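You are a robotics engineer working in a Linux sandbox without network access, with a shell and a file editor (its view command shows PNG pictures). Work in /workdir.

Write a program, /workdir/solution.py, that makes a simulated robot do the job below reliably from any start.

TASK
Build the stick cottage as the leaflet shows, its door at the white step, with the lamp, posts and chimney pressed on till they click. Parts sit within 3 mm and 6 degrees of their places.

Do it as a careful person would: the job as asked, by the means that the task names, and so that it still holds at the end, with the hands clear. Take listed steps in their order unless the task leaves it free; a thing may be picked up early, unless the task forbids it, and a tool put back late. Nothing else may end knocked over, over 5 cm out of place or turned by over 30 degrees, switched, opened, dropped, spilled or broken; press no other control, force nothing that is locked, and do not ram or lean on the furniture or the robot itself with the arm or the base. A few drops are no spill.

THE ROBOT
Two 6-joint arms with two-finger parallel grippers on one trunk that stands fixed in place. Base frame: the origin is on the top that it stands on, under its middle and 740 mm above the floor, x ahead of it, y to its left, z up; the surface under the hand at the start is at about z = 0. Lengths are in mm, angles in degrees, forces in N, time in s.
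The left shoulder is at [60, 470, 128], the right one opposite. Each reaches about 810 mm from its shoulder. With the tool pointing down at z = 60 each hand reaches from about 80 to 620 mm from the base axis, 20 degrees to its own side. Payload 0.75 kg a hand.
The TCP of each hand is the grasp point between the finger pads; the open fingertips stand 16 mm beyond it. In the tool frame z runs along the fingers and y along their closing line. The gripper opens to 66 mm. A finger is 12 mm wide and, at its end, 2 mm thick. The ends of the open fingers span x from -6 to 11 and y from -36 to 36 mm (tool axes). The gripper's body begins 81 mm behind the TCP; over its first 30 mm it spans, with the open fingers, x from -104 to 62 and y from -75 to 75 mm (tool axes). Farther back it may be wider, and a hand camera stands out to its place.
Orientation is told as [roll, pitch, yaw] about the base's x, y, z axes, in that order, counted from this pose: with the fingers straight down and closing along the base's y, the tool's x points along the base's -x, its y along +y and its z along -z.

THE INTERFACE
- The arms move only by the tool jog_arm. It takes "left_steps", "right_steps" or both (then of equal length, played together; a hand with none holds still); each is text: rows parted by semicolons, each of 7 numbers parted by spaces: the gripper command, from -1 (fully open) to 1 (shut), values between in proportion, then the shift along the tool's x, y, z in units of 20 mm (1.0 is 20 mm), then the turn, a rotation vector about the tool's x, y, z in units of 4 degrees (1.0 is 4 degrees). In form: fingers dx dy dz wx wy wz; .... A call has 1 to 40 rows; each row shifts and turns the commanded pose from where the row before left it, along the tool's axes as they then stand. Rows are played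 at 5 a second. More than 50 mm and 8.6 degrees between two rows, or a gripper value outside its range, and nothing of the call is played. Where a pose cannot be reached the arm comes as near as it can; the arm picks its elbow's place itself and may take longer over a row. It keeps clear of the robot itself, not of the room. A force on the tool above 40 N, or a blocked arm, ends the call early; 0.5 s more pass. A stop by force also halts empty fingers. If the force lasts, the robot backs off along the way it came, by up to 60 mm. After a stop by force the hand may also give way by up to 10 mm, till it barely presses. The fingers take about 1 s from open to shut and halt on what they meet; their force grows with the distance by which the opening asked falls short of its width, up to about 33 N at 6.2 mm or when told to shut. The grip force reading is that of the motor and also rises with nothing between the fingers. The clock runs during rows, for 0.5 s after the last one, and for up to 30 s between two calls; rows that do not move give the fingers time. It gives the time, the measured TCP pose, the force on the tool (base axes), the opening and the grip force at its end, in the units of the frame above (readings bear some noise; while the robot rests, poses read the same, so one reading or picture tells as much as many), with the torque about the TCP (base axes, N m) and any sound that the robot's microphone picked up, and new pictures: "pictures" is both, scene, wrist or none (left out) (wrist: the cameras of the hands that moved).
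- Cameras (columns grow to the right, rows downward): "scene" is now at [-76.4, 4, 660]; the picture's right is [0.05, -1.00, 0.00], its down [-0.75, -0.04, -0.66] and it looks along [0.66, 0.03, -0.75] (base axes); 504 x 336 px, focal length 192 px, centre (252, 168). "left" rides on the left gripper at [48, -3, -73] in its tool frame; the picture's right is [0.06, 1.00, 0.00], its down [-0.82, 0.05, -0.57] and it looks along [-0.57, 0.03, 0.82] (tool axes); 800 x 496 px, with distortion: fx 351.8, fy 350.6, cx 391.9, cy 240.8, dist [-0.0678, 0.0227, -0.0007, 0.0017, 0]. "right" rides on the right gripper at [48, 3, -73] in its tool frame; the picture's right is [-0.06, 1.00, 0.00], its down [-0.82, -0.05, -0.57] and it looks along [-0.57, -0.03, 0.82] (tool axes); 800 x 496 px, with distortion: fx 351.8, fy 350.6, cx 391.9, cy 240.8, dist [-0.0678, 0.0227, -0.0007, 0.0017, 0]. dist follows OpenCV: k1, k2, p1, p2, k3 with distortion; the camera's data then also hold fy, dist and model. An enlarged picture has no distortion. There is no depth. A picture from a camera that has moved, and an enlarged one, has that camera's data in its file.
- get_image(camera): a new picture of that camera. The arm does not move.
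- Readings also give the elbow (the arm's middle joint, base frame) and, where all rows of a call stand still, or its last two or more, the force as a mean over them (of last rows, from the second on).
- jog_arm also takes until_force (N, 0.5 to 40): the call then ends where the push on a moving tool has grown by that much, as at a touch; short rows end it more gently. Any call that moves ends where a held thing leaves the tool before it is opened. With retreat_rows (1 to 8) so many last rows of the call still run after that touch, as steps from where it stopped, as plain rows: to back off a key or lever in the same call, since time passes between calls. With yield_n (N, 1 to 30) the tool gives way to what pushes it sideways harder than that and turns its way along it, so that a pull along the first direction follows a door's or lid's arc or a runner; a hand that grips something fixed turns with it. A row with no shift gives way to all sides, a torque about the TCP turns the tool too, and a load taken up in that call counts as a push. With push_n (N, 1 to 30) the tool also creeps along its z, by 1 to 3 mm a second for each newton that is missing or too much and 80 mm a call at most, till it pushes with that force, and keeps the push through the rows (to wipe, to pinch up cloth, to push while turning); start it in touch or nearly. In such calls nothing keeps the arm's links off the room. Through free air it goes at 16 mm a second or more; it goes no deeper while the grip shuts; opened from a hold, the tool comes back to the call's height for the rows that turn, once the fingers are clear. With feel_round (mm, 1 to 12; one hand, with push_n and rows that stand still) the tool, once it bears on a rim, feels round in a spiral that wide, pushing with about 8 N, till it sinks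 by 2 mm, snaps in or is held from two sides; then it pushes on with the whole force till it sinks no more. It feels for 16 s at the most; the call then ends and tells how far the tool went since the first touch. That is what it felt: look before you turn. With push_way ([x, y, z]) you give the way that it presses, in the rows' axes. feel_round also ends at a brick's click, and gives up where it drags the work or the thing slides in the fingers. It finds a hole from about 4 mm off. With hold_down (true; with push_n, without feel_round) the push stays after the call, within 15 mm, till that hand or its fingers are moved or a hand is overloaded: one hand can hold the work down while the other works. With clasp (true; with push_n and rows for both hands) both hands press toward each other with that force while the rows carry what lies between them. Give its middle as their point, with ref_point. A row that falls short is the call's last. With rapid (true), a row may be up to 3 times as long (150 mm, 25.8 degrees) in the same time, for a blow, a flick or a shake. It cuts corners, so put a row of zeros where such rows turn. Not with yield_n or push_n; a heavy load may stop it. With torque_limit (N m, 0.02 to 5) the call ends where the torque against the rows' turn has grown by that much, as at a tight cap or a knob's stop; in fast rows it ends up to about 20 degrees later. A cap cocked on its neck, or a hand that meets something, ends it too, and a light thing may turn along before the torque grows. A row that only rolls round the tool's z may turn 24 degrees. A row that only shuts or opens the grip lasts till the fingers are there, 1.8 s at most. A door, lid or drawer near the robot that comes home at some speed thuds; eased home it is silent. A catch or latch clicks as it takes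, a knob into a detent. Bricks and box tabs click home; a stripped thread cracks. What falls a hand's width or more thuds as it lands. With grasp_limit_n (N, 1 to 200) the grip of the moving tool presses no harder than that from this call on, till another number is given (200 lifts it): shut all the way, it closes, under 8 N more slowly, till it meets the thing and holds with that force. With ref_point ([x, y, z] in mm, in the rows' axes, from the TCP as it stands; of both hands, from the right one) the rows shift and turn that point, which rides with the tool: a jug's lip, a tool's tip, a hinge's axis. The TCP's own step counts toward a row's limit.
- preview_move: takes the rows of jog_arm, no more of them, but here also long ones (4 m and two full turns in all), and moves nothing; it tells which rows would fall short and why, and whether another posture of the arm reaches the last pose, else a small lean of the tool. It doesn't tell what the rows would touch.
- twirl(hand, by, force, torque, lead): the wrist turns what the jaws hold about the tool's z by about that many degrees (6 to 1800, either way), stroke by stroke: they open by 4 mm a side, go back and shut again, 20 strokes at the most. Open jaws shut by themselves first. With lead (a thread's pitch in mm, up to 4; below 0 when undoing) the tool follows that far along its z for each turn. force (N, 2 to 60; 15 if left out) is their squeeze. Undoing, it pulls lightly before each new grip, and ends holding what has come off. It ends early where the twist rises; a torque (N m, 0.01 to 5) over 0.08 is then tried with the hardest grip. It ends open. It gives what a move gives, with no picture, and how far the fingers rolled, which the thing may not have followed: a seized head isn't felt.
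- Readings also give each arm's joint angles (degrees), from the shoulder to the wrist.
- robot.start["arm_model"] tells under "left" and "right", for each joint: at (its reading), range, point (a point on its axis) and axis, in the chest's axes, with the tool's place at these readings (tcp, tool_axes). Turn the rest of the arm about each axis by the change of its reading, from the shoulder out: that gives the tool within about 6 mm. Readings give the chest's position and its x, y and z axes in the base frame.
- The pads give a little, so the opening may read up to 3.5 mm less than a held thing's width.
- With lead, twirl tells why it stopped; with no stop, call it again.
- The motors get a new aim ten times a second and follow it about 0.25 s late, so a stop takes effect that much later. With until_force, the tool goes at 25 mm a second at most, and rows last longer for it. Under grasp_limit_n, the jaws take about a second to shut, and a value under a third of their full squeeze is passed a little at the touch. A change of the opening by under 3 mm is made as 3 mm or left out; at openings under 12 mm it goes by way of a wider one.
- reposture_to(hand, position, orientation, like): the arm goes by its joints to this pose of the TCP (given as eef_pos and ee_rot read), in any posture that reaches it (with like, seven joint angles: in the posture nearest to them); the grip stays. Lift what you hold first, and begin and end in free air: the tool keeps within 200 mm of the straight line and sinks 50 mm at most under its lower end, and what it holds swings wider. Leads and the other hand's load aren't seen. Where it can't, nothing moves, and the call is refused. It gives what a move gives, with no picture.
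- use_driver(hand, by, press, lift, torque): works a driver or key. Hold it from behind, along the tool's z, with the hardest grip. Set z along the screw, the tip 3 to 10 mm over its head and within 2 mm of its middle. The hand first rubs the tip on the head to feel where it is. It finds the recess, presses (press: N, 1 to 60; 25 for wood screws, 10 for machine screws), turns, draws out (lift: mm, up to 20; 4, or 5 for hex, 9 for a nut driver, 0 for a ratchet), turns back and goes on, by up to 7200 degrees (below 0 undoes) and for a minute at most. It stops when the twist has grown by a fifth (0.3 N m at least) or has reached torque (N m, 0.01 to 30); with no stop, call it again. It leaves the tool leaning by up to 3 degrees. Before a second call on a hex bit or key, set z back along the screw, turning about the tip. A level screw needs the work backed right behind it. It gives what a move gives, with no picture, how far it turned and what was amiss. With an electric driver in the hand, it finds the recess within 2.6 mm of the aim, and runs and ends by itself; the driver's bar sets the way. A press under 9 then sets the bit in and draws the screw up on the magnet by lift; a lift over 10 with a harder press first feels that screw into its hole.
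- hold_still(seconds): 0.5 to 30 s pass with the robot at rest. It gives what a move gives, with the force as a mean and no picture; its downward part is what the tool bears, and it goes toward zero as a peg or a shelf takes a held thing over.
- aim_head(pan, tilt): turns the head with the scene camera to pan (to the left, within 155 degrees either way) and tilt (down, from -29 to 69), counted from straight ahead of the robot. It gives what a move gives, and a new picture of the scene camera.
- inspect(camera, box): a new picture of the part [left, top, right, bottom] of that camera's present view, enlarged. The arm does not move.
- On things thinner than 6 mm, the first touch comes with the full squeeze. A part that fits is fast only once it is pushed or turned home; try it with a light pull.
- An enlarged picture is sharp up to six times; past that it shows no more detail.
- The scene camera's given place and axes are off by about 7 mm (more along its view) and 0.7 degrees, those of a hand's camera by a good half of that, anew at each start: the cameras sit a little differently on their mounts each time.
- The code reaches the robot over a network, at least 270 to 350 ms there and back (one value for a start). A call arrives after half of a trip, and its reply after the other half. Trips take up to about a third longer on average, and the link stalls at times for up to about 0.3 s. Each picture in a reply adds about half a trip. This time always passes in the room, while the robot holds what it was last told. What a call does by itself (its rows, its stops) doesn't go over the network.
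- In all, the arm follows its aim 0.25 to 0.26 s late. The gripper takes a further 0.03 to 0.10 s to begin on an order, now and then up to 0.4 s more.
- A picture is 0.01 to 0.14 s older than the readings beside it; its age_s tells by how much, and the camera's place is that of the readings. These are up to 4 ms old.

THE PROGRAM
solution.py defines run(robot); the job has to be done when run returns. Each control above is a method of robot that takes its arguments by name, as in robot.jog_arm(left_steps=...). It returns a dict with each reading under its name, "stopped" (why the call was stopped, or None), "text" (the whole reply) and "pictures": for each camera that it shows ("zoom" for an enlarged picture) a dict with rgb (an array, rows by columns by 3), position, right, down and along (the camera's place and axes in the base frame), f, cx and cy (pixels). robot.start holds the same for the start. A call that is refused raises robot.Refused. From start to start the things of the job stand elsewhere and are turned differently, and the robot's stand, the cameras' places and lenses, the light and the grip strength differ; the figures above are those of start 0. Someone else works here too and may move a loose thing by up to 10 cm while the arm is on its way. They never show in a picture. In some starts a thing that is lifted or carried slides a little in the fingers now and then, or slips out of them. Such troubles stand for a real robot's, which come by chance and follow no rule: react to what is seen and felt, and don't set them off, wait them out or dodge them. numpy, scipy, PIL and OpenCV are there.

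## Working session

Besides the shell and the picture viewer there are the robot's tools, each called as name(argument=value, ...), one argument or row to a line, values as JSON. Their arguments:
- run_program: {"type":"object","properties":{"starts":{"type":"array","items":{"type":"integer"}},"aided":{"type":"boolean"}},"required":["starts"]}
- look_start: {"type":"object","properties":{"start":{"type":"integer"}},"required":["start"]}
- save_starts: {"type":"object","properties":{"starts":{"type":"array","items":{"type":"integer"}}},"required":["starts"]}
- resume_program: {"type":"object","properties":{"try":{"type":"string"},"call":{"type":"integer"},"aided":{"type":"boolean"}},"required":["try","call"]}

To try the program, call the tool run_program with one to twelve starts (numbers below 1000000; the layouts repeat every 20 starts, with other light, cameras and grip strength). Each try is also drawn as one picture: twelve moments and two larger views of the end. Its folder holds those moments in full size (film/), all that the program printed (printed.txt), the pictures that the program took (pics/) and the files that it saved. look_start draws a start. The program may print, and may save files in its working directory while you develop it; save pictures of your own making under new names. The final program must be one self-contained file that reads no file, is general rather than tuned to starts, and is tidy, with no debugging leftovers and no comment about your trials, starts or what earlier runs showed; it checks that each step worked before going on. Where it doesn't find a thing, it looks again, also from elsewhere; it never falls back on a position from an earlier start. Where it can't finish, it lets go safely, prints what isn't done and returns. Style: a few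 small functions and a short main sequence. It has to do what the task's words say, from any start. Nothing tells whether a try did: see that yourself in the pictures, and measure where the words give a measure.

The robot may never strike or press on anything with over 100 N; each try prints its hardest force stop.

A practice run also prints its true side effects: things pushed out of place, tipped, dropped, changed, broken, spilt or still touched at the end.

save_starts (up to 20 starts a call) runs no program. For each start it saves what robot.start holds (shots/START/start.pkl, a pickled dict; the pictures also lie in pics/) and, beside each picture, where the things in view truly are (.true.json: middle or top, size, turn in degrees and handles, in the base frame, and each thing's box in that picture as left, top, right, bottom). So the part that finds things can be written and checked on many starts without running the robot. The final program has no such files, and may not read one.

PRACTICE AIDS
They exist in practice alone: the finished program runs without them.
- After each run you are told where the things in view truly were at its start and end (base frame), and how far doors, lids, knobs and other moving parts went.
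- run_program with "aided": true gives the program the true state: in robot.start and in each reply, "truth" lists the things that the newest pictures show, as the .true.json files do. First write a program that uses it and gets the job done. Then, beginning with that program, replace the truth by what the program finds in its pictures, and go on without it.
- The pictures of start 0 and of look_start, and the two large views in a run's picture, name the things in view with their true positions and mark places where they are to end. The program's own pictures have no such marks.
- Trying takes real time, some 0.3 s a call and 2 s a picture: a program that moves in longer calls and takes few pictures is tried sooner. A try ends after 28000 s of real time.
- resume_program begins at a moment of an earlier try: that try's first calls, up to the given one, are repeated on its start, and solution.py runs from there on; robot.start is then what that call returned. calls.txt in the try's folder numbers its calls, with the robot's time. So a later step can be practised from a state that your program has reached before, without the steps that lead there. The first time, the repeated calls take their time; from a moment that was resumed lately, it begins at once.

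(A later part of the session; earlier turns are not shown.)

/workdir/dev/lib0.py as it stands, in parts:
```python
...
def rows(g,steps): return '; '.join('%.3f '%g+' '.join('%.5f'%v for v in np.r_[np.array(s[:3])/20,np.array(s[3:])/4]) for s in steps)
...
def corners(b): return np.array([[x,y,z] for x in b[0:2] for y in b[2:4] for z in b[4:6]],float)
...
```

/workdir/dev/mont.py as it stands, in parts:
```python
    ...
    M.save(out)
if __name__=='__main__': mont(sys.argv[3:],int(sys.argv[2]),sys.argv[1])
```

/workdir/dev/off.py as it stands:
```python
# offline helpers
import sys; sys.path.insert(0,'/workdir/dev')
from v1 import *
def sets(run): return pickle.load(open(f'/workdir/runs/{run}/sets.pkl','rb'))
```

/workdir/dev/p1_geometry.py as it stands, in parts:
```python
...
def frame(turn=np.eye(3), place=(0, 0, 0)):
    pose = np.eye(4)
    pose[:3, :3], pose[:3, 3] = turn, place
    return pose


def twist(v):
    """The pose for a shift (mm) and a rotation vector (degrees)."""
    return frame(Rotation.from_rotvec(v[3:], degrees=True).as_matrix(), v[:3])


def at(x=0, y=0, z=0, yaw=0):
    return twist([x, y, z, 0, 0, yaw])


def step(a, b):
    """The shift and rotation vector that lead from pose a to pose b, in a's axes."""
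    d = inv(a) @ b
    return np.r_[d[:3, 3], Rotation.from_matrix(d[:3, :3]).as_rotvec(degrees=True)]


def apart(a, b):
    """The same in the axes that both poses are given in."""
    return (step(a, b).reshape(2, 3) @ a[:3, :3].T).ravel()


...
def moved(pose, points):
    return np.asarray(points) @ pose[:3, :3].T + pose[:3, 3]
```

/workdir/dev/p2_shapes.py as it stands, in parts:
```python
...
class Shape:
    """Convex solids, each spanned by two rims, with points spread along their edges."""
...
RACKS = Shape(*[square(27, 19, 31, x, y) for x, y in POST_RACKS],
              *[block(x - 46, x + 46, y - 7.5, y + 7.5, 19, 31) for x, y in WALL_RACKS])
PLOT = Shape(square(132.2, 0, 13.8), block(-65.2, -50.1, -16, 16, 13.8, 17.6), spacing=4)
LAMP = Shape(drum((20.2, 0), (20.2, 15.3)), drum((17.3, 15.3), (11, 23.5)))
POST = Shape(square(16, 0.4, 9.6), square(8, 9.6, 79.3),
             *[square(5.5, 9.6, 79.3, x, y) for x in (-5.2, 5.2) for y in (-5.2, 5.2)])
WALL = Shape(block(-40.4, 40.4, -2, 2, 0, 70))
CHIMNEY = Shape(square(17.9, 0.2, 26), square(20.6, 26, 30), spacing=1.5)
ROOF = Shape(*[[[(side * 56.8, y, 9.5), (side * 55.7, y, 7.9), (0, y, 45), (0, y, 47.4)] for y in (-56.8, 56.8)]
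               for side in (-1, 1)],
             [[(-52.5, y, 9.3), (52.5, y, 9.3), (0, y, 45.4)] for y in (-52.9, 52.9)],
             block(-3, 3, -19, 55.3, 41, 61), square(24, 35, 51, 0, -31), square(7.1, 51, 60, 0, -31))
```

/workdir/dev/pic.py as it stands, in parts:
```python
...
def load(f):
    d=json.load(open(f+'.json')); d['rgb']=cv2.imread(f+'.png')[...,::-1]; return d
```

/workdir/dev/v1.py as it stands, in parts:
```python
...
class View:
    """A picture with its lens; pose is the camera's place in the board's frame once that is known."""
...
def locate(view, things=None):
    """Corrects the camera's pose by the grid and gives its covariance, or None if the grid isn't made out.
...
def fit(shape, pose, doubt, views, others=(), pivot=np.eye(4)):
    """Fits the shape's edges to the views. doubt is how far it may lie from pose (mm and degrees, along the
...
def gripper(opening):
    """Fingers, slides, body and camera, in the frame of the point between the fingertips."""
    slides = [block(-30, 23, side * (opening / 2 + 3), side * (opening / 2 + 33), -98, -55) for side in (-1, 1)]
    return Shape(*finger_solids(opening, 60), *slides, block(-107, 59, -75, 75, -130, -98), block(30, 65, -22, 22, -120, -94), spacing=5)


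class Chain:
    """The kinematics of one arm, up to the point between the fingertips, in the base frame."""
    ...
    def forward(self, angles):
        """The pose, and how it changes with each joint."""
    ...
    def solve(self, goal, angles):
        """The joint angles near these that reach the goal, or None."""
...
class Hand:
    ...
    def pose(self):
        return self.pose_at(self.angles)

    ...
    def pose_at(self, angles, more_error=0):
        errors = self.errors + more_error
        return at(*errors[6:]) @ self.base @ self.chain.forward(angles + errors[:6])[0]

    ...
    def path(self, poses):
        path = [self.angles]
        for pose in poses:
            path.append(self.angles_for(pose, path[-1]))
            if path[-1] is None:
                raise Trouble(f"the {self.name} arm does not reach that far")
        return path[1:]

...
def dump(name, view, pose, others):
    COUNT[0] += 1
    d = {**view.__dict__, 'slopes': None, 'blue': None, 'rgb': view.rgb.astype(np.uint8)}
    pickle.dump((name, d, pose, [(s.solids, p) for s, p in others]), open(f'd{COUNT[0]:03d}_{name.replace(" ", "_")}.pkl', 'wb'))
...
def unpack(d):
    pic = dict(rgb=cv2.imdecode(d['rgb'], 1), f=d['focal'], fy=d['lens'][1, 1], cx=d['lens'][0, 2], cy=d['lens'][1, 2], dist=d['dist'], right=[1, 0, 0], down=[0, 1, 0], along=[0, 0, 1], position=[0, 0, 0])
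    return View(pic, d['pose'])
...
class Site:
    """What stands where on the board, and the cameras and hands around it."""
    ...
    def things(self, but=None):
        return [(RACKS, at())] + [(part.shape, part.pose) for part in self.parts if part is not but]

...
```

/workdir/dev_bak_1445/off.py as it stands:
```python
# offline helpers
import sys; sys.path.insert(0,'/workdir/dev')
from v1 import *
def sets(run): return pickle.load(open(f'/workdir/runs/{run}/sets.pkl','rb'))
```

View /tmp/v.png

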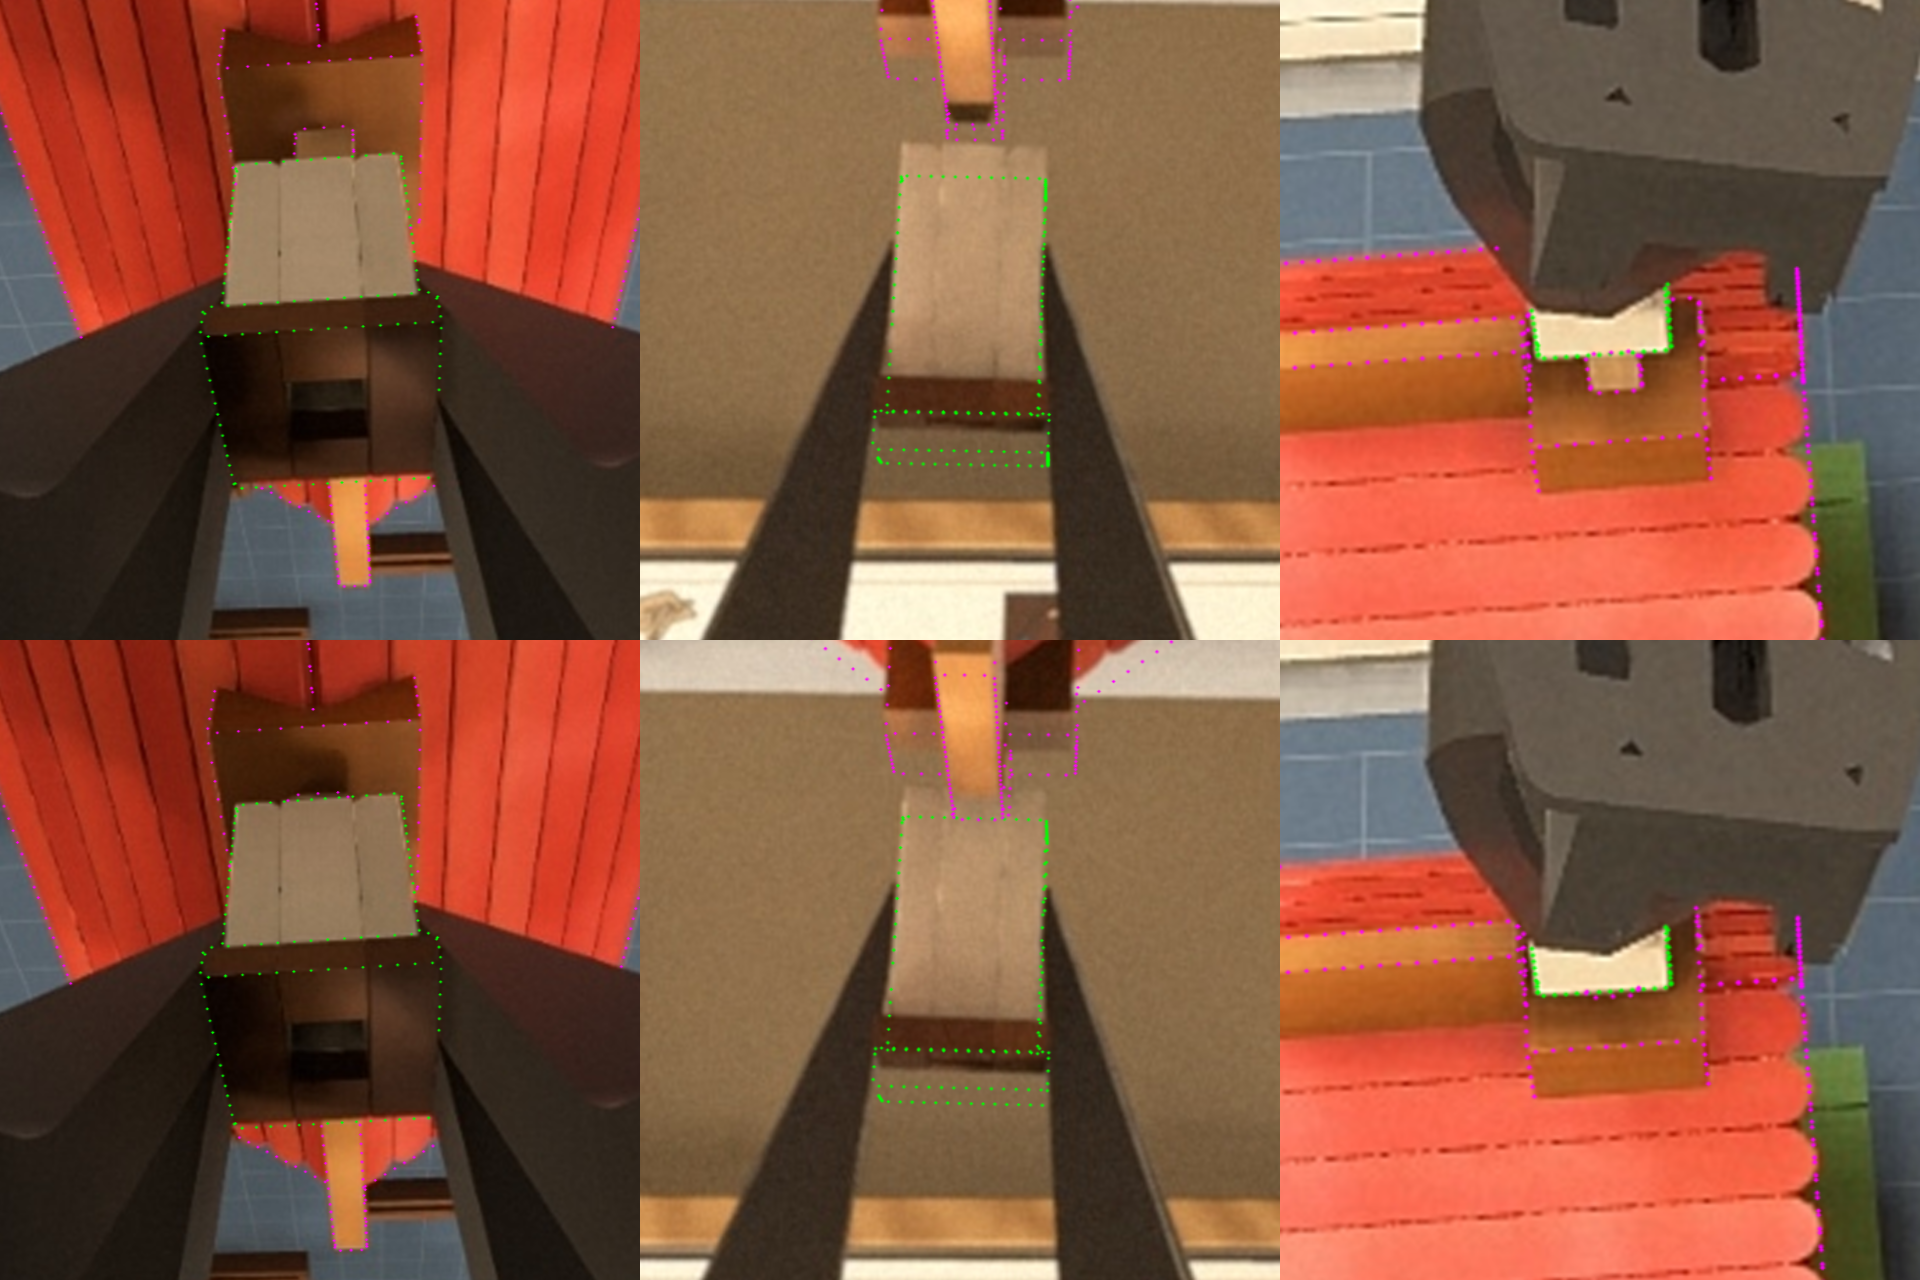

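```bash
cd /workdir && cat > /tmp/al.py <<'E'
exec(open('/workdir/dev/off.py').read())
import time
SH=lambda n:{'plot':PLOT,'lamp':LAMP,'post':POST,'wall':WALL,'roof':ROOF,'chimney':CHIMNEY}[n.split()[-1]]
def hands(s): return [(gripper(w),p) for _,w,p in s['hands']]
def shape_of(s,name):
    if name!='plot': return SH(name)
    return Shape(*PLOT.solids,*[moved(p,so) for n,p in s['built'] if n not in('roof','chimney') for so in SH(n).solids])
def around(s,but): return hands(s)+[(RACKS,at())]+[(shape_of(s,n),p) for n,p in s['parts'] if n!=but]
for run in sys.argv[1:]:
  print('###',run); last=None
  for s in sets(run):
    if s['tag']!='measure': continue
    if s['name']==last and last!='chimney': continue
    last=s['name']
    V=[unpack(v) for v in s['views']]; sh=shape_of(s,s['base']); pose=dict(s['parts'])[s['base']]; O=around(s,s['base']); out=''
    for v in V:
        pivot=inv(pose)@frame(v.pose[:3,:3],moved(pose,sh.corners.mean(0)))
        s0=fit(sh,pose,[.01]*6,[v],O)[1]
        p,s1=fit(sh,pose,[1.5,1.5,.01,.01,.01,.01],[v],O,pivot)
        out+=f' | {step(pose@pivot,p@pivot)[:2]} {s0:.2f}>{s1:.2f}'.ljust(30)
        v.pose=pose@inv(p)@v.pose
    part=SH(s['name']); pads=s['grasp']@at(z=-8)
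    p,s2=fit(part,s['pose'],[2,.5,2,.6,3,.6],V,around(s,s['name']),pads)
    print(s['name'][:12].ljust(12),out,'part',apart(s['pose'],p),round(s2,2))
E
./py /tmp/al.py 036_start1 036_start2 036_start6
```

```text
### 036_start1
lamp          | [-0.04  0.03] 0.97>0.97     | [ 0.13 -0.29] 0.86>0.90     | [0.17 0.01] 0.96>0.96       part [-0.1  -0.    0.28  0.07 -0.08  0.01] 0.68
back right p  | [-0.14 -0.12] 0.82>0.83     | [0.11 0.57] 0.62>0.78       | [ 0.17 -0.09] 0.78>0.77     part [ 0.07  0.39 -0.27  0.6  -0.11  0.07] 0.79
front right   | [-0.04  0.  ] 0.78>0.79     | [-0.    0.42] 0.70>0.80     | [ 0.17 -0.01] 0.89>0.89     part [ 0.01 -0.06 -0.37 -0.06 -0.01 -0.45] 0.8
back left po  | [-0.17 -0.01] 0.72>0.72     | [-0.05  0.54] 0.68>0.76     | [0.03 0.19] 0.78>0.79       part [ 0.02  0.07 -0.31 -0.06  0.04 -0.02] 0.76
front left p  | [ 0.05 -0.08] 0.71>0.72     | [-0.06  0.41] 0.67>0.73     | [0.11 0.16] 0.80>0.82       part [-0.16 -0.07 -0.01 -0.    0.15 -0.17] 0.7
plain wall    | [ 0.32 -0.03] 0.73>0.75     | [-0.2   0.72] 0.65>0.71     | [-0.03  0.35] 0.73>0.77     part [ 0.06  0.29 -0.45  0.11  0.11 -0.2 ] 0.83
left window   | [ 0.04 -0.24] 0.69>0.71     | [-0.14  0.34] 0.65>0.68     | [0.07 0.41] 0.76>0.80       part [-0.15 -0.02 -0.24 -0.03  0.17  0.09] 0.87
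right window  | [ 0.06 -0.28] 0.69>0.72     | [ 0.1  -2.05] 0.45>0.57     | [ 0.03 -0.09] 0.78>0.78     part [ 0.24 -0.06  1.88 -0.02 -0.11  0.01] 0.78
door wall     | [-0.08  0.02] 0.67>0.69     | [-0.14 -2.58] 0.41>0.64     | [ 0.05 -0.23] 0.79>0.78     part [ 0.22 -0.36  2.24  0.05 -0.2  -0.08] 0.79
roof          | [0. 0.] 0.00>0.00           | [ 0.08 -2.32] 0.48>0.65     | [-0.01 -0.1 ] 0.81>0.82     part [ 0.19 -0.16  2.16  0.05 -0.11  0.05] 0.75
chimney       | [0.14 0.2 ] 0.61>0.59       | [-0.41 -1.93] 0.32>0.58     | [-0.02 -0.19] 0.79>0.78     part [ 0.28  0.09 -0.39  0.12 -0.17 -0.47] 0.79
chimney       | [0.13 0.37] 0.62>0.66       | [-0.54 -3.23] 0.26>0.65     | [ 0.11 -0.16] 0.78>0.78     part [ 0.38  0.14 -0.83 -0.09 -0.32 -0.71] 0.81
chimney       | [-0.01  0.17] 0.68>0.69     | [-0.66 -3.19] 0.23>0.62     | [ 0.13 -0.03] 0.76>0.75     part [ 0.51  0.18 -0.65 -0.14 -0.66 -1.15] 0.8
chimney       | [0.05 0.17] 0.72>0.71       | [-0.51 -3.09] 0.23>0.59     | [ 0.09 -0.16] 0.74>0.75     part [ 0.44  0.22 -0.89 -0.4  -0.5  -0.75] 0.81
chimney       | [0.05 0.11] 0.68>0.68       | [-0.61 -3.21] 0.25>0.62     | [ 0.07 -0.08] 0.75>0.75     part [ 0.45  0.15 -0.62 -0.29 -0.5  -1.05] 0.78
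chimney       | [0.04 0.2 ] 0.65>0.66       | [-0.58 -2.35] 0.35>0.62     | [ 0.08 -0.07] 0.75>0.75     part [ 0.44 -0.06  0.06  0.52 -0.63 -0.95] 0.8
chimney       | [0.06 0.09] 0.75>0.74       | [-0.09 -2.43] 0.30>0.62     | [ 0.05 -0.02] 0.77>0.77     part [ 0.08 -0.43  1.57  2.   -0.03 -0.36] 0.81
chimney       | [0.1  0.06] 0.63>0.63       | [ 0.01 -2.19] 0.25>0.59     | [ 0.04 -0.06] 0.77>0.76     part [ 0.03 -0.39  1.38  1.76  0.04 -0.17] 0.82
### 036_start2
lamp          | [-0.21  0.14] 0.97>0.97     | [-0.37 -0.59] 0.46>0.89     | [ 0.11 -0.16] 0.93>0.94     part [-0.2   0.22  0.35  0.38  0.13 -0.01] 0.65
back right p  | [0.01 0.17] 0.94>0.93       | [ 0.14 -1.85] 0.29>0.72     | [0.01 0.04] 0.73>0.73       part [ 0.07  0.04 -0.31  0.15 -0.07  0.04] 0.75
front right   | [ 0.03 -0.01] 0.79>0.79     | [ 0.01 -1.95] 0.43>0.68     | [ 0.15 -0.03] 0.87>0.88     part [ 0.22  0.08 -0.19  0.05 -0.01  0.17] 0.76
back left po  | [-0.17  0.15] 0.75>0.75     | [-0.1  -1.83] 0.43>0.65     | [0.02 0.07] 0.77>0.77       part [-0.09  0.19 -0.12  0.03  0.01  0.26] 0.74
front left p  | [-0. -0.] 0.74>0.75         | [-0.13 -1.87] 0.48>0.66     | [ 0.03 -0.03] 0.80>0.81     part [ 0.   -0.02 -0.36 -0.01  0.12 -0.15] 0.72
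plain wall    | [-0.07 -0.05] 0.73>0.73     | [-0.21 -1.89] 0.57>0.63     | [0.04 0.25] 0.75>0.77       part [-0.32 -1.16 -8.52  0.    0.73 -0.23] 0.86
left window   | [ 0.01 -0.  ] 0.73>0.73     | [-0.24 -2.21] 0.56>0.65     | [-0.01  0.05] 0.79>0.80     part [-0.05 -0.05  2.01  0.03 -0.09  0.01] 0.83
right window  | [0.73 1.41] 0.34>0.63       | [-0.03 -1.08] 0.55>0.70     | [ 0.09 -0.64] 0.77>0.79     part [ 0.07 -0.22  0.95  0.29  0.04 -0.17] 0.84
door wall     | [-0.53  0.41] 0.50>0.66     | [-0.12 -1.2 ] 0.58>0.76     | [ 0.12 -0.08] 0.79>0.79     part [-0.13  0.18  0.57  0.56 -0.27 -0.23] 0.8
roof          | [0. 0.] 0.00>0.00           | [ 0.08 -1.16] 0.68>0.77     | [-0.02 -0.38] 0.80>0.81     part [ 0.01 -0.09  0.88  0.18 -0.29  0.13] 0.65
chimney       | [-0.71 -0.4 ] 0.33>0.62     | [-0.54 -1.1 ] 0.36>0.74     | [-0.13  0.05] 0.77>0.77     part [-0.37 -0.16  0.95 -0.02 -0.04 -1.19] 0.82
chimney       | [-0.61 -0.15] 0.45>0.57     | [-0.54 -1.09] 0.39>0.69     | [-0.01  0.02] 0.79>0.80     part [ 0.06 -0.23  0.85  0.25 -0.63 -1.48] 0.84
chimney       | [-0.36 -0.18] 0.58>0.60     | [-0.61 -1.19] 0.37>0.69     | [0.02 0.04] 0.82>0.82       part [ 0.13 -0.25  0.92  0.28 -0.16 -1.58] 0.83
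### 036_start6
lamp          | [0.14 0.14] 0.98>0.99       | [0.14 0.2 ] 0.90>0.90       | [-0.06  0.1 ] 0.97>0.97     part [-0.1  -0.16 -0.14 -0.31  0.06  0.03] 0.64
back right p  | [ 0.02 -0.09] 0.97>0.97     | [ 0.08 -0.7 ] 0.44>0.76     | [-0.29 -0.07] 0.73>0.73     part [-0.01 -0.09  0.64  0.19 -0.01  0.14] 0.7
front right   | [ 0.03 -0.01] 0.73>0.74     | [ 0.04 -1.07] 0.45>0.71     | [0.04 0.06] 0.93>0.90       part [ 0.09  0.07  0.62 -0.27 -0.07  0.49] 0.7
back left po  | [-0.17  0.3 ] 0.74>0.76     | [ 0.1  -0.87] 0.49>0.68     | [0.02 0.09] 0.71>0.72       part [ 0.15  0.01 -0.69 -0.08  0.07 -0.55] 0.74
front left p  | [-0.01  0.18] 0.73>0.74     | [ 0.11 -0.97] 0.49>0.68     | [ 0.06 -0.  ] 0.78>0.78     part [ 0.16 -0.04 -0.81 -0.02  0.06 -0.17] 0.72
plain wall    | [ 0.17 -0.11] 0.74>0.73     | [ 0.04 -0.93] 0.60>0.68     | [-0.03  0.07] 0.73>0.74     part [ 0.08 -0.06  0.26 -0.05 -0.19  0.09] 0.87
left window   | [ 0.12 -0.07] 0.73>0.74     | [-0.19 -1.4 ] 0.58>0.66     | [0.07 0.24] 0.77>0.78       part [-0.19 -0.02  1.34  0.08 -0.01  0.  ] 0.89
right window  | [ 0.32 -0.54] 0.62>0.68     | [ 0.27 -0.36] 0.63>0.70     | [0.22 0.58] 0.75>0.80       part [-0.21  0.17  0.33  0.4   0.12 -0.07] 0.83
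door wall     | [0.2 0.2] 0.75>0.75         | [0.11 0.03] 0.77>0.77       | [0.22 0.27] 0.71>0.73       part [-0.06  0.14  0.09 -0.15  0.16  0.06] 0.87
roof          | [-0. -0.] 0.00>0.00         | [ 0.01 -0.1 ] 0.69>0.70     | [0.03 0.33] 0.81>0.81       part [ 0.01 -0.02  0.13 -0.01  0.02 -0.01] 0.77
chimney       | [-0.02  0.08] 0.88>0.88     | [ 0.08 -0.02] 0.77>0.78     | [-0.05  0.24] 0.79>0.78     part [-0.03  0.05  0.04 -0.1   0.07 -0.02] 0.85
chimney       | [0.02 0.14] 0.86>0.85       | [ 0.07 -0.06] 0.77>0.77     | [-0.01  0.3 ] 0.76>0.78     part [-0.03  0.11  0.07 -0.13 -0.    0.09] 0.86
```

```bash
cd /workdir && ls runs/036_start2/pics | head -8; ls runs/036_start2/pics | wc -l; cat runs/036_start2/pics/$(ls runs/036_start2/pics | grep 'right.json' | sed -n 3p); head -c 1500 runs/036_start2/calls.txt
```

```text
000_left.json
000_left.png
000_right.json
000_right.png
000_scene.json
000_scene.png
001_left.json
001_left.png
374
{"position": [320.0, -336.3, 220.4], "right": [-0.9962, 0.0769, 0.0424], "down": [0.0782, 0.5562, 0.8275], "along": [0.04, 0.8276, -0.56], "f": 351.8, "cx": 391.9, "cy": 240.8, "fy": 350.6, "dist": [-0.0678, 0.0227, -0.0007, 0.0017, 0], "model": "radial", "age_s": 0.044}1 0.4 s get_image
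2 1.2 s get_image
3 7.1 s jog_arm
4 8.5 s jog_arm
5 8.8 s get_image
6 9.4 s get_image
7 15.6 s jog_arm
8 17.0 s jog_arm
9 17.3 s get_image
10 17.8 s get_image
11 18.4 s inspect
12 21.2 s jog_arm
13 26.9 s jog_arm
14 27.2 s get_image
15 31.7 s jog_arm
16 35.7 s jog_arm
17 37.9 s jog_arm
18 38.2 s get_image
19 40.5 s jog_arm
20 40.8 s get_image
21 43.0 s jog_arm
22 47.0 s jog_arm
23 51.0 s jog_arm
24 51.2 s get_image
25 51.8 s inspect
26 52.2 s inspect
27 56.6 s jog_arm
28 56.9 s get_image
29 57.4 s inspect
30 57.9 s inspect
31 60.3 s jog_arm
32 60.6 s get_image
33 61.1 s inspect
34 61.5 s inspect
35 64.7 s jog_arm
36 66.2 s jog_arm
37 68.7 s jog_arm
38 69.0 s get_image
39 69.4 s inspect
40 69.9 s inspect
41 75.8 s jog_arm
42 77.5 s jog_arm
43 77.7 s get_image
44 80.3 s jog_arm
45 83.4 s jog_arm
46 83.7 s get_image
47 88.2 s jog_arm
48 92.2 s jog_arm
49 96.2 s jog_arm
50 100.2 s jog_arm
51 102.6 s jog_arm
52 102.9 s get_image
53 105.2 s jog_arm
54 105.4 s get_image
55 107.8 s jog_arm
56 111.6 s jog_arm
57 115.6 s jog_arm
58 115.9 s get_image
59 116.4 s inspect
60 116.9 s inspect
61 121.9 s jog_arm
62 125.9 s jog_arm
63 129.9 s jog_arm
64 134.0 s jog_arm
65 138.0 s jog_arm
66 138.2 s get_image
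67 138.8 s inspect
68 139.2 s inspect
69 142.7 s jog_arm
70 143.0 s get_image
71 143.5 s inspect
72 143.9 s inspect
73 147.6 s jog_arm
74 150.2 s jog_arm
75 152.6 s jog_arm
76 155.1 s jog_arm
77 155.3 s get_image
78 155.8 s inspect
79 156.3 s inspect
80 159.9 s jog_arm
81
```

```bash
cd /workdir && cat > /tmp/lk.py <<'E'
exec(open('/workdir/dev/off.py').read())
import json,glob,os
from PIL import Image
for run in sys.argv[1:]:
    st=pickle.load(open(f"/workdir/shots/{run.split('start')[1]}/start.pkl",'rb'))
    class R: start=st
    site=Site(R); out={}
    for name,h in site.hands.items():
        mount=inv(h.read)@h.view.read; rows=[]
        for f in sorted(glob.glob(f'/workdir/runs/{run}/pics/*_{name}.json')):
            pic=json.load(open(f))
            if 'dist' not in pic or not any(pic['dist']): continue
            pic['rgb']=np.array(Image.open(f[:-4]+'png').convert('RGB'))
            v=View(pic); a=h.chain.solve(v.read@inv(mount),h.angles)
            if a is None: continue
            h.angles=a; cam=h.pose@h.eye; v.pose=cam
            sp=locate(v,site.things() if len(rows)<3 else None)
            if sp is None: continue
            miss=apart(cam,v.pose)
            slope=np.array([apart(cam,h.pose_at(h.angles,0.01*u)@h.eye) for u in np.eye(9)]).T/0.01
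            w=inv(slope@h.doubt@slope.T+sp+np.diag([0.2]*3+[0.06]*3)**2)
            if miss@w@miss>400: continue
            g=h.doubt@slope.T@w; h.errors=h.errors+g@miss; h.doubt=h.doubt-g@slope@h.doubt+np.diag([0.03]*3+[0.1]*3+[0.1]*3)**2
            rows.append((os.path.basename(f)[:3],a.copy(),v.pose.copy(),sp))
        out[name]=dict(rows=rows,base=h.base,eye=h.eye,chain=h.chain.__dict__,errors=h.errors)
        print(run,name,len(rows),h.errors)
    pickle.dump(out,open(f'/tmp/looks_{run}.pkl','wb'))
E
./py /tmp/lk.py 036_start1 036_start2 036_start6 028_start4 028_start15 025_start3
```

```text
036_start1 left 47 [-1.08 -0.13  0.06  3.33 -0.21 -1.77 -6.36  7.09  0.35]
036_start1 right 50 [ 0.54 -0.05 -0.13 -1.61 -0.39 -3.8  -6.92  5.47 -1.09]
036_start2 left 49 [-0.04  0.14 -0.65  1.21 -0.93 -0.66 -1.54  4.97 -1.15]
036_start2 right 42 [-0.25  0.43  0.14 -1.09 -1.22 -1.66 -8.03  4.37  2.28]
036_start6 left 48 [ 0.54 -0.09  0.39 -1.93  0.19 -1.84  5.09  8.37  0.39]
036_start6 right 40 [-0.37  0.2  -0.26  1.38  0.19 -0.81  1.87  9.16  0.49]
028_start4 left 48 [ -0.38  -0.06   0.28   2.3    0.25  -3.1  -11.69   2.2    0.71]
028_start4 right 64 [ -0.67   0.27   0.     1.18  -2.9   -2.08 -25.17  -1.89   1.06]
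028_start15 left 49 [-0.59 -0.1   0.08  1.27  1.38 -0.98 12.6  -6.2   0.6 ]
028_start15 right 62 [ 1.55  0.07 -0.08 -4.1  -0.4  -2.46 12.12 -3.95 -0.61]
025_start3 left 56 [-1.34 -0.42  0.24  2.55 -0.39  1.57 -0.35 -1.05 -0.34]
025_start3 right 28 [-0.02  0.3  -0.36  1.1  -0.2  -0.43  4.16 -3.57  0.27]
```

```bash
cd /workdir && cat > /tmp/lf.py <<'E'
exec(open('/workdir/dev/off.py').read())
from scipy.optimize import least_squares
def load(run,name):
    d=pickle.load(open(f'/tmp/looks_{run}.pkl','rb'))[name]; c=Chain.__new__(Chain); c.__dict__.update(d['chain']); return d,c
def grav(c,a,com=(0,0,-110)):
    pose,sl=c.forward(a); J=sl[:3]+np.cross(sl[3:].T,pose[:3,:3]@com).T
    return -np.degrees(J[2])/100
def lin(run,name):
    d,c=load(run,name); A=[];y=[];G=[];W=[]
    f=lambda a,e:at(*e[6:9])@d['base']@c.forward(a+e[:6])[0]@d['eye']@twist(e[9:15])
    e0=np.r_[d['errors'],np.zeros(6)]
    for n,a,p,sp in d['rows']:
        cam=f(a,e0); A.append(np.array([apart(cam,f(a,e0+.01*u)) for u in np.eye(15)]).T/.01); y.append(apart(cam,p)); G.append(grav(c,a))
        W.append(np.linalg.cholesky(inv(sp+np.diag([.1]*3+[.02]*3)**2)).T)
    return d,np.array(A),np.array(y),np.array(G),np.array(W)
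def solve(A,y,W,prior):
    Aw=np.vstack(W@A); yw=np.concatenate([w@v for w,v in zip(W,y)]); wt=np.ones(len(y))
    for _ in range(6):
        r6=np.repeat(wt,6); x=np.linalg.solve((Aw.T*r6)@Aw+np.diag(np.array(prior,float)**-2),(Aw.T*r6)@yw); chi=((yw-Aw@x).reshape(-1,6)**2).sum(1); wt=1/(1+chi/40)
    return x,y-A@x,chi
if __name__=='__main__':
  for run in '036_start1 036_start2 036_start6 028_start4 028_start15 025_start3'.split():
    for name in('left','right'):
        d,A,y,G,W=lin(run,name); p=[3]*6+[15,15,2]
        out=f'{run} {name:5s}'
        for tag,AA,pp in(('const',A[:,:,:9],p),('eye',A,p+[3]*3+[.5]*3),('flex',np.concatenate([A,A[:,:,:6]*G[:,None]],2),p+[3]*3+[.5]*3+[1]*6),
                         ('sign',np.concatenate([A,A[:,:,3:6]*np.tanh(G[:,None,3:]/.02)],2),p+[3]*3+[.5]*3+[1]*3),
                         ('both',np.concatenate([A,A[:,:,:6]*G[:,None],A[:,:,3:6]*np.tanh(G[:,None,3:]/.02)],2),p+[3]*3+[.5]*3+[1]*9)):
            x,r,chi=solve(AA,y,W,pp); out+=f' | {tag} {np.median(chi):.1f} {np.percentile(chi,90):.0f}'
        print(out,'eye',x[9:15],'flex',x[16:21],'sign',x[21:])
E
./py /tmp/lf.py
```

```text
036_start1 left  | const 26.0 187 | eye 4.1 9 | flex 3.5 8 | sign 4.2 8 | both 3.9 8 eye [-1.23  0.06 -2.17 -0.38 -0.03  0.02] flex [ 0.01 -0.03 -0.33 -0.92 -0.  ] sign [-0.01  0.02 -0.11]
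036_start1 right | const 25.2 130 | eye 6.4 15 | flex 5.0 14 | sign 6.2 14 | both 4.9 14 eye [ 0.08  0.78  0.17 -0.25  0.04  0.03] flex [-0.02  0.01  0.1  -0.27 -0.01] sign [ 0.   -0.01 -0.53]
036_start2 left  | const 16.0 206 | eye 2.7 6 | flex 2.5 6 | sign 2.5 7 | both 2.3 6 eye [-2.22 -0.65 -0.36 -0.17  0.14  0.16] flex [ 0.02 -0.03  0.12  0.24 -0.01] sign [-0.   -0.02 -0.38]
036_start2 right | const 74.4 176 | eye 53.0 185 | flex 31.3 104 | sign 32.8 191 | both 25.8 116 eye [ 0.58 -0.79  0.98 -0.18 -0.13 -0.11] flex [ 0.15 -0.25 -0.05  0.73  0.04] sign [0.08 0.03 2.16]
036_start6 left  | const 34.3 88 | eye 3.5 7 | flex 3.3 8 | sign 3.4 7 | both 3.4 7 eye [ 1.11 -0.83 -0.58 -0.12  0.01 -0.03] flex [ 0.02  0.02  0.06 -0.05  0.  ] sign [-0.01  0.    0.05]
036_start6 right | const 37.6 85 | eye 9.5 20 | flex 5.5 15 | sign 9.0 20 | both 4.8 16 eye [-0.32 -0.17 -1.81 -0.15 -0.05 -0.03] flex [ 0.07 -0.12 -0.34 -0.3  -0.01] sign [ 0.    0.02 -0.6 ]
028_start4 left  | const 8.5 162 | eye 3.9 11 | flex 3.8 8 | sign 3.9 11 | both 3.8 8 eye [ 1.    0.43  1.09 -0.12 -0.12 -0.11] flex [ 0.02  0.04 -0.07 -0.21  0.  ] sign [0.01 0.01 0.11]
028_start4 right | const 20.5 85 | eye 11.2 48 | flex 10.0 38 | sign 10.3 45 | both 8.7 34 eye [ 1.   -0.14 -1.25  0.05 -0.18 -0.15] flex [ 0.07 -0.1   0.06  0.25  0.02] sign [-0.09 -0.01  1.18]
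028_start15 left  | const 8.5 457 | eye 2.7 6 | flex 2.8 5 | sign 2.7 6 | both 2.6 5 eye [ 1.23  2.41 -0.82 -0.11 -0.04 -0.06] flex [ 0.01  0.01 -0.38 -0.4   0.  ] sign [-0.    0.01  0.07]
028_start15 right | const 10.0 37 | eye 4.5 11 | flex 4.1 10 | sign 3.8 11 | both 3.2 9 eye [ 0.81 -1.11  0.26 -0.17 -0.12 -0.1 ] flex [-0.   -0.01  0.37 -0.15 -0.01] sign [-0.18  0.01 -0.32]
025_start3 left  | const 84.2 368 | eye 15.8 35 | flex 14.2 32 | sign 10.1 33 | both 9.6 31 eye [ 1.58 -0.68 -1.34 -0.22  0.08  0.01] flex [-0.01  0.1  -0.34 -0.21  0.01] sign [0.09 0.04 0.75]
025_start3 right | const 24.5 126 | eye 6.6 13 | flex 5.8 12 | sign 6.6 13 | both 5.8 12 eye [-0.41 -1.58 -0.97 -0.26 -0.07 -0.03] flex [ 0.04 -0.05  0.11 -0.14 -0.01] sign [ 0.    0.01 -0.3 ]
```

```bash
cd /workdir && cat > /tmp/lg2.py <<'E'
__name__='x'
exec(open('/tmp/lf.py').read())
for run,name in [sys.argv[1:3]]:
    d,A,y,G,W=lin(run,name); p=[3]*6+[15,15,2]+[3]*3+[.5]*3
    x,r,chi=solve(A,y,W,p); prev=d['rows'][0][1]
    for (n,a,P,sp),rr,c,a6,w,g in zip(d['rows'],r,chi,A,W,G):
        J=a6[:,:6]; dq=np.linalg.solve((w@J).T@(w@J)+np.eye(6)/.5**2,(w@J).T@(w@rr))
        print(n,a.round(0),'res',rr,f'{c:.0f}','dq',dq,'g',g[3:],f'{((w@(rr-J@dq))**2).sum():.0f}')
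E
./py /tmp/lg2.py 036_start2 right
```

```text
000 [ 39.   1.  80.  -0. 100.  39.] res [-2.49  1.1  -0.15  0.12 -0.31  0.01] 126 dq [ 0.23 -0.17  0.15  0.05 -0.16  0.22] g [-0.02 -0.05  0.  ] 1
002 [ 39.   1.  80.  -0. 100.  39.] res [-1.93  0.99 -0.14  0.12 -0.24  0.02] 110 dq [ 0.19 -0.12  0.11  0.06 -0.14  0.17] g [-0.02 -0.05  0.  ] 0
011 [ 26. -10. 115.  21.  67. -69.] res [-0.95  0.17  0.33  0.   -0.19 -0.04] 15 dq [ 0.13 -0.22  0.16 -0.08 -0.16  0.14] g [-0.31  0.1  -0.  ] 0
012 [ 26. -10. 115.  21.  67. -69.] res [-1.01  0.21  0.41  0.   -0.19 -0.04] 20 dq [ 0.14 -0.23  0.16 -0.09 -0.15  0.16] g [-0.31  0.1  -0.  ] 0
018 [ 62.  10. 106.   1.  64.  63.] res [-0.25 -0.72 -0.95 -0.06 -0.29 -0.15] 184 dq [ 0.06 -0.12  0.31 -0.31 -0.27  0.35] g [-0.04 -0.02 -0.  ] 0
023 [ 62.  13. 110.   1.  58.  63.] res [ 0.09 -0.71 -1.12 -0.05 -0.29 -0.17] 236 dq [ 0.01 -0.06  0.28 -0.33 -0.31  0.36] g [-0.04 -0.02  0.  ] 0
025 [ 62.  13. 110.   1.  58.  63.] res [ 0.18 -0.96 -0.9  -0.07 -0.29 -0.18] 263 dq [-0.01 -0.1   0.3  -0.34 -0.26  0.36] g [-0.04 -0.02  0.  ] 0
031 [61. 45. 51.  1. 85. 62.] res [ 0.08 -0.01 -0.34 -0.05 -0.26 -0.06] 56 dq [ 0.04 -0.05  0.1  -0.25 -0.14  0.14] g [-0.05 -0.03  0.  ] 0
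036 [61. 44. 52.  1. 83. 62.] res [-0.12 -0.14 -0.48 -0.08 -0.29 -0.06] 61 dq [ 0.07 -0.08  0.19 -0.3  -0.16  0.17] g [-0.05 -0.01 -0.  ] 0
041 [61. 45. 53.  1. 82. 62.] res [-0.2  -0.16 -0.38 -0.09 -0.25 -0.08] 52 dq [ 0.07 -0.09  0.2  -0.27 -0.14  0.19] g [-0.05 -0.01 -0.  ] 0
048 [61. 43. 47.  1. 90. 62.] res [-0.63  0.3  -0.18 -0.07 -0.3  -0.02] 25 dq [ 0.13 -0.06  0.09 -0.29 -0.1   0.16] g [-0.05 -0.02 -0.  ] 0
055 [ 26. -10. 114.  21.  68. -70.] res [-1.22  0.31  0.63 -0.03 -0.18 -0.04] 30 dq [ 0.18 -0.26  0.14 -0.12 -0.1   0.22] g [-0.32  0.12 -0.  ] 0
284 [ 28.   6. 103.   1.  72.  28.] res [-1.11  0.6   0.57  0.21 -0.32 -0.15] 192 dq [ 0.07 -0.24  0.13  0.12 -0.16  0.18] g [-0.04 -0.05 -0.  ] 0
287 [ 27.   8. 108.   1.  65.  29.] res [-0.66  0.13  0.89  0.24 -0.25 -0.17] 185 dq [-0.02 -0.28  0.15  0.15 -0.15  0.08] g [-0.03 -0.03 -0.  ] 0
289 [ 27.   8. 108.   1.  65.  29.] res [-0.81  0.4   0.72  0.22 -0.31 -0.16] 202 dq [ 0.02 -0.26  0.15  0.15 -0.18  0.11] g [-0.03 -0.04 -0.  ] 0
294 [62. 30. 57. -3. 90. 62.] res [-2.12  0.23 -0.44 -0.08 -0.33 -0.01] 72 dq [ 0.29 -0.23  0.41 -0.33 -0.23  0.31] g [ 0.03  0.04 -0.  ] 0
298 [62. 30. 55. -2. 92. 62.] res [-2.01  0.47 -0.31 -0.06 -0.31  0.01] 66 dq [ 0.29 -0.17  0.3  -0.29 -0.19  0.27] g [ 0.02  0.03 -0.  ] 0
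302 [60. 32. 55.  2. 93. 60.] res [-0.91  0.39 -0.17 -0.05 -0.27 -0.02] 22 dq [ 0.16 -0.08  0.12 -0.25 -0.13  0.17] g [-0.07 -0.01 -0.  ] 0
309 [60. 33. 57.  2. 91. 61.] res [-1.07  0.29 -0.33 -0.05 -0.28 -0.03] 18 dq [ 0.17 -0.12  0.22 -0.25 -0.19  0.21] g [-0.06 -0.03 -0.  ] 0
314 [ 40. -16. 126.  -2.  65.  42.] res [-1.54 -0.02 -0.79  0.17 -0.29 -0.09] 62 dq [ 0.19 -0.31  0.4  -0.06 -0.38  0.32] g [ 0.    0.05 -0.  ] 0
317 [ 41. -12. 131.  -2.  57.  44.] res [-0.84 -0.2  -0.72  0.14 -0.27 -0.15] 48 dq [ 0.08 -0.21  0.32 -0.09 -0.38  0.3 ] g [ 0.01  0.03 -0.  ] 0
319 [ 41. -12. 131.  -3.  57.  44.] res [-0.78 -0.09 -0.75  0.11 -0.27 -0.17] 45 dq [ 0.07 -0.17  0.29 -0.09 -0.36  0.31] g [ 0.02  0.03 -0.  ] 0
324 [ 65.  29.  60.   5.  82. -25.] res [-0.8   0.58 -0.17 -0.37 -0.19  0.06] 74 dq [ 0.18  0.12 -0.12 -0.33  0.2   0.13] g [-0.08  0.15 -0.  ] 0
329 [ 65.  28.  59.   6.  83. -25.] res [-0.89  0.65 -0.19 -0.33 -0.19  0.06] 57 dq [ 0.19  0.11 -0.1  -0.31  0.16  0.13] g [-0.1   0.14 -0.  ] 0
333 [ 66.  33.  54.   4.  88. -24.] res [-0.54  0.81 -0.15 -0.36 -0.2  -0.  ] 48 dq [ 0.17  0.18 -0.23 -0.34  0.22  0.17] g [-0.06  0.06 -0.  ] 0
339 [ 66.  33.  58.   4.  85. -25.] res [-0.59  1.02 -0.3  -0.34 -0.23  0.05] 48 dq [ 0.2   0.22 -0.27 -0.36  0.2   0.16] g [-0.06  0.05 -0.  ] 0
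345 [ 40.  12.  96.  10.  66. -53.] res [-0.62  0.69  1.05 -0.13 -0.17 -0.06] 54 dq [ 0.19 -0.08 -0.08 -0.26  0.06  0.34] g [-0.14  0.09 -0.  ] 0
349 [ 40.  15.  99.  10.  61. -53.] res [-0.23  0.45  1.02 -0.16 -0.22 -0.09] 91 dq [ 0.14 -0.08 -0.08 -0.32  0.03  0.37] g [-0.12  0.07 -0.  ] 0
351 [ 40.  15.  99.  10.  61. -53.] res [-0.21  0.57  1.07 -0.18 -0.2  -0.1 ] 100 dq [ 0.15 -0.06 -0.12 -0.34  0.08  0.41] g [-0.12  0.07 -0.  ] 0
355 [ 61.  39.  42.   6.  91. -29.] res [-1.4   0.78  0.01 -0.27 -0.26  0.04] 30 dq [ 0.23  0.04 -0.03 -0.34  0.07  0.14] g [-0.1   0.11 -0.  ] 0
362 [ 61.  38.  43.   6.  91. -28.] res [-1.61  0.92 -0.05 -0.26 -0.31  0.02] 22 dq [ 0.25  0.04 -0.03 -0.36  0.04  0.17] g [-0.09  0.12 -0.  ] 0
366 [ 61.  37.  47.   6.  88. -29.] res [-1.4   0.97  0.06 -0.3  -0.32  0.03] 35 dq [ 0.26  0.07 -0.09 -0.41  0.08  0.19] g [-0.09  0.12 -0.  ] 0
371 [ 61.  38.  37.   6.  97. -28.] res [-1.67  1.08  0.31 -0.27 -0.27  0.06] 21 dq [ 0.26  0.02 -0.06 -0.33  0.07  0.12] g [-0.1   0.12 -0.  ] 0
376 [ 53.  -6. 125.   5.  57. -39.] res [-0.6   0.11 -0.44 -0.23 -0.25 -0.13] 105 dq [ 0.23  0.03  0.09 -0.43 -0.13  0.56] g [-0.05  0.05 -0.  ] 0
381 [ 53.  -1. 128.   6.  49. -40.] res [ 0.04 -0.02 -0.09 -0.28 -0.29 -0.16] 172 dq [ 0.13  0.06 -0.02 -0.54 -0.04  0.63] g [-0.05  0.03 -0.  ] 0
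383 [ 53.  -0. 128.   6.  49. -40.] res [-0.09 -0.15 -0.08 -0.26 -0.28 -0.17] 147 dq [ 0.13  0.03  0.03 -0.52 -0.06  0.62] g [-0.05  0.03 -0.  ] 0
387 [ 60.  35.  48.   4.  95. -30.] res [-1.63  1.43  0.23 -0.28 -0.32 -0.01] 21 dq [ 0.3   0.1  -0.18 -0.39  0.1   0.26] g [-0.06  0.03 -0.  ] 0
393 [ 60.  34.  48.   4.  95. -29.] res [-1.48  1.33  0.17 -0.3  -0.29  0.02] 19 dq [ 0.28  0.1  -0.15 -0.38  0.1   0.21] g [-0.06  0.03 -0.  ] 0
399 [ 60.  34.  48.   3.  95. -29.] res [-1.63  1.29  0.11 -0.26 -0.27  0.  ] 19 dq [ 0.29  0.08 -0.12 -0.35  0.09  0.23] g [-0.04  0.04 -0.  ] 0
404 [ 60.  34.  50.   3.  93. -29.] res [-1.38  1.26  0.04 -0.26 -0.29 -0.03] 18 dq [ 0.27  0.11 -0.16 -0.36  0.09  0.26] g [-0.04  0.03 -0.  ] 0
411 [ 60.  37.  38.   3. 103. -29.] res [-1.22  1.6   0.2  -0.29 -0.24  0.04] 18 dq [ 0.28  0.14 -0.22 -0.35  0.12  0.16] g [-0.04  0.   -0.  ] 1
416 [ 27. -11. 115.  21.  67. -69.] res [-1.18  0.4   0.48 -0.05 -0.18 -0.04] 29 dq [ 0.21 -0.23  0.15 -0.14 -0.13  0.25] g [-0.31  0.12 -0.  ] 0
```

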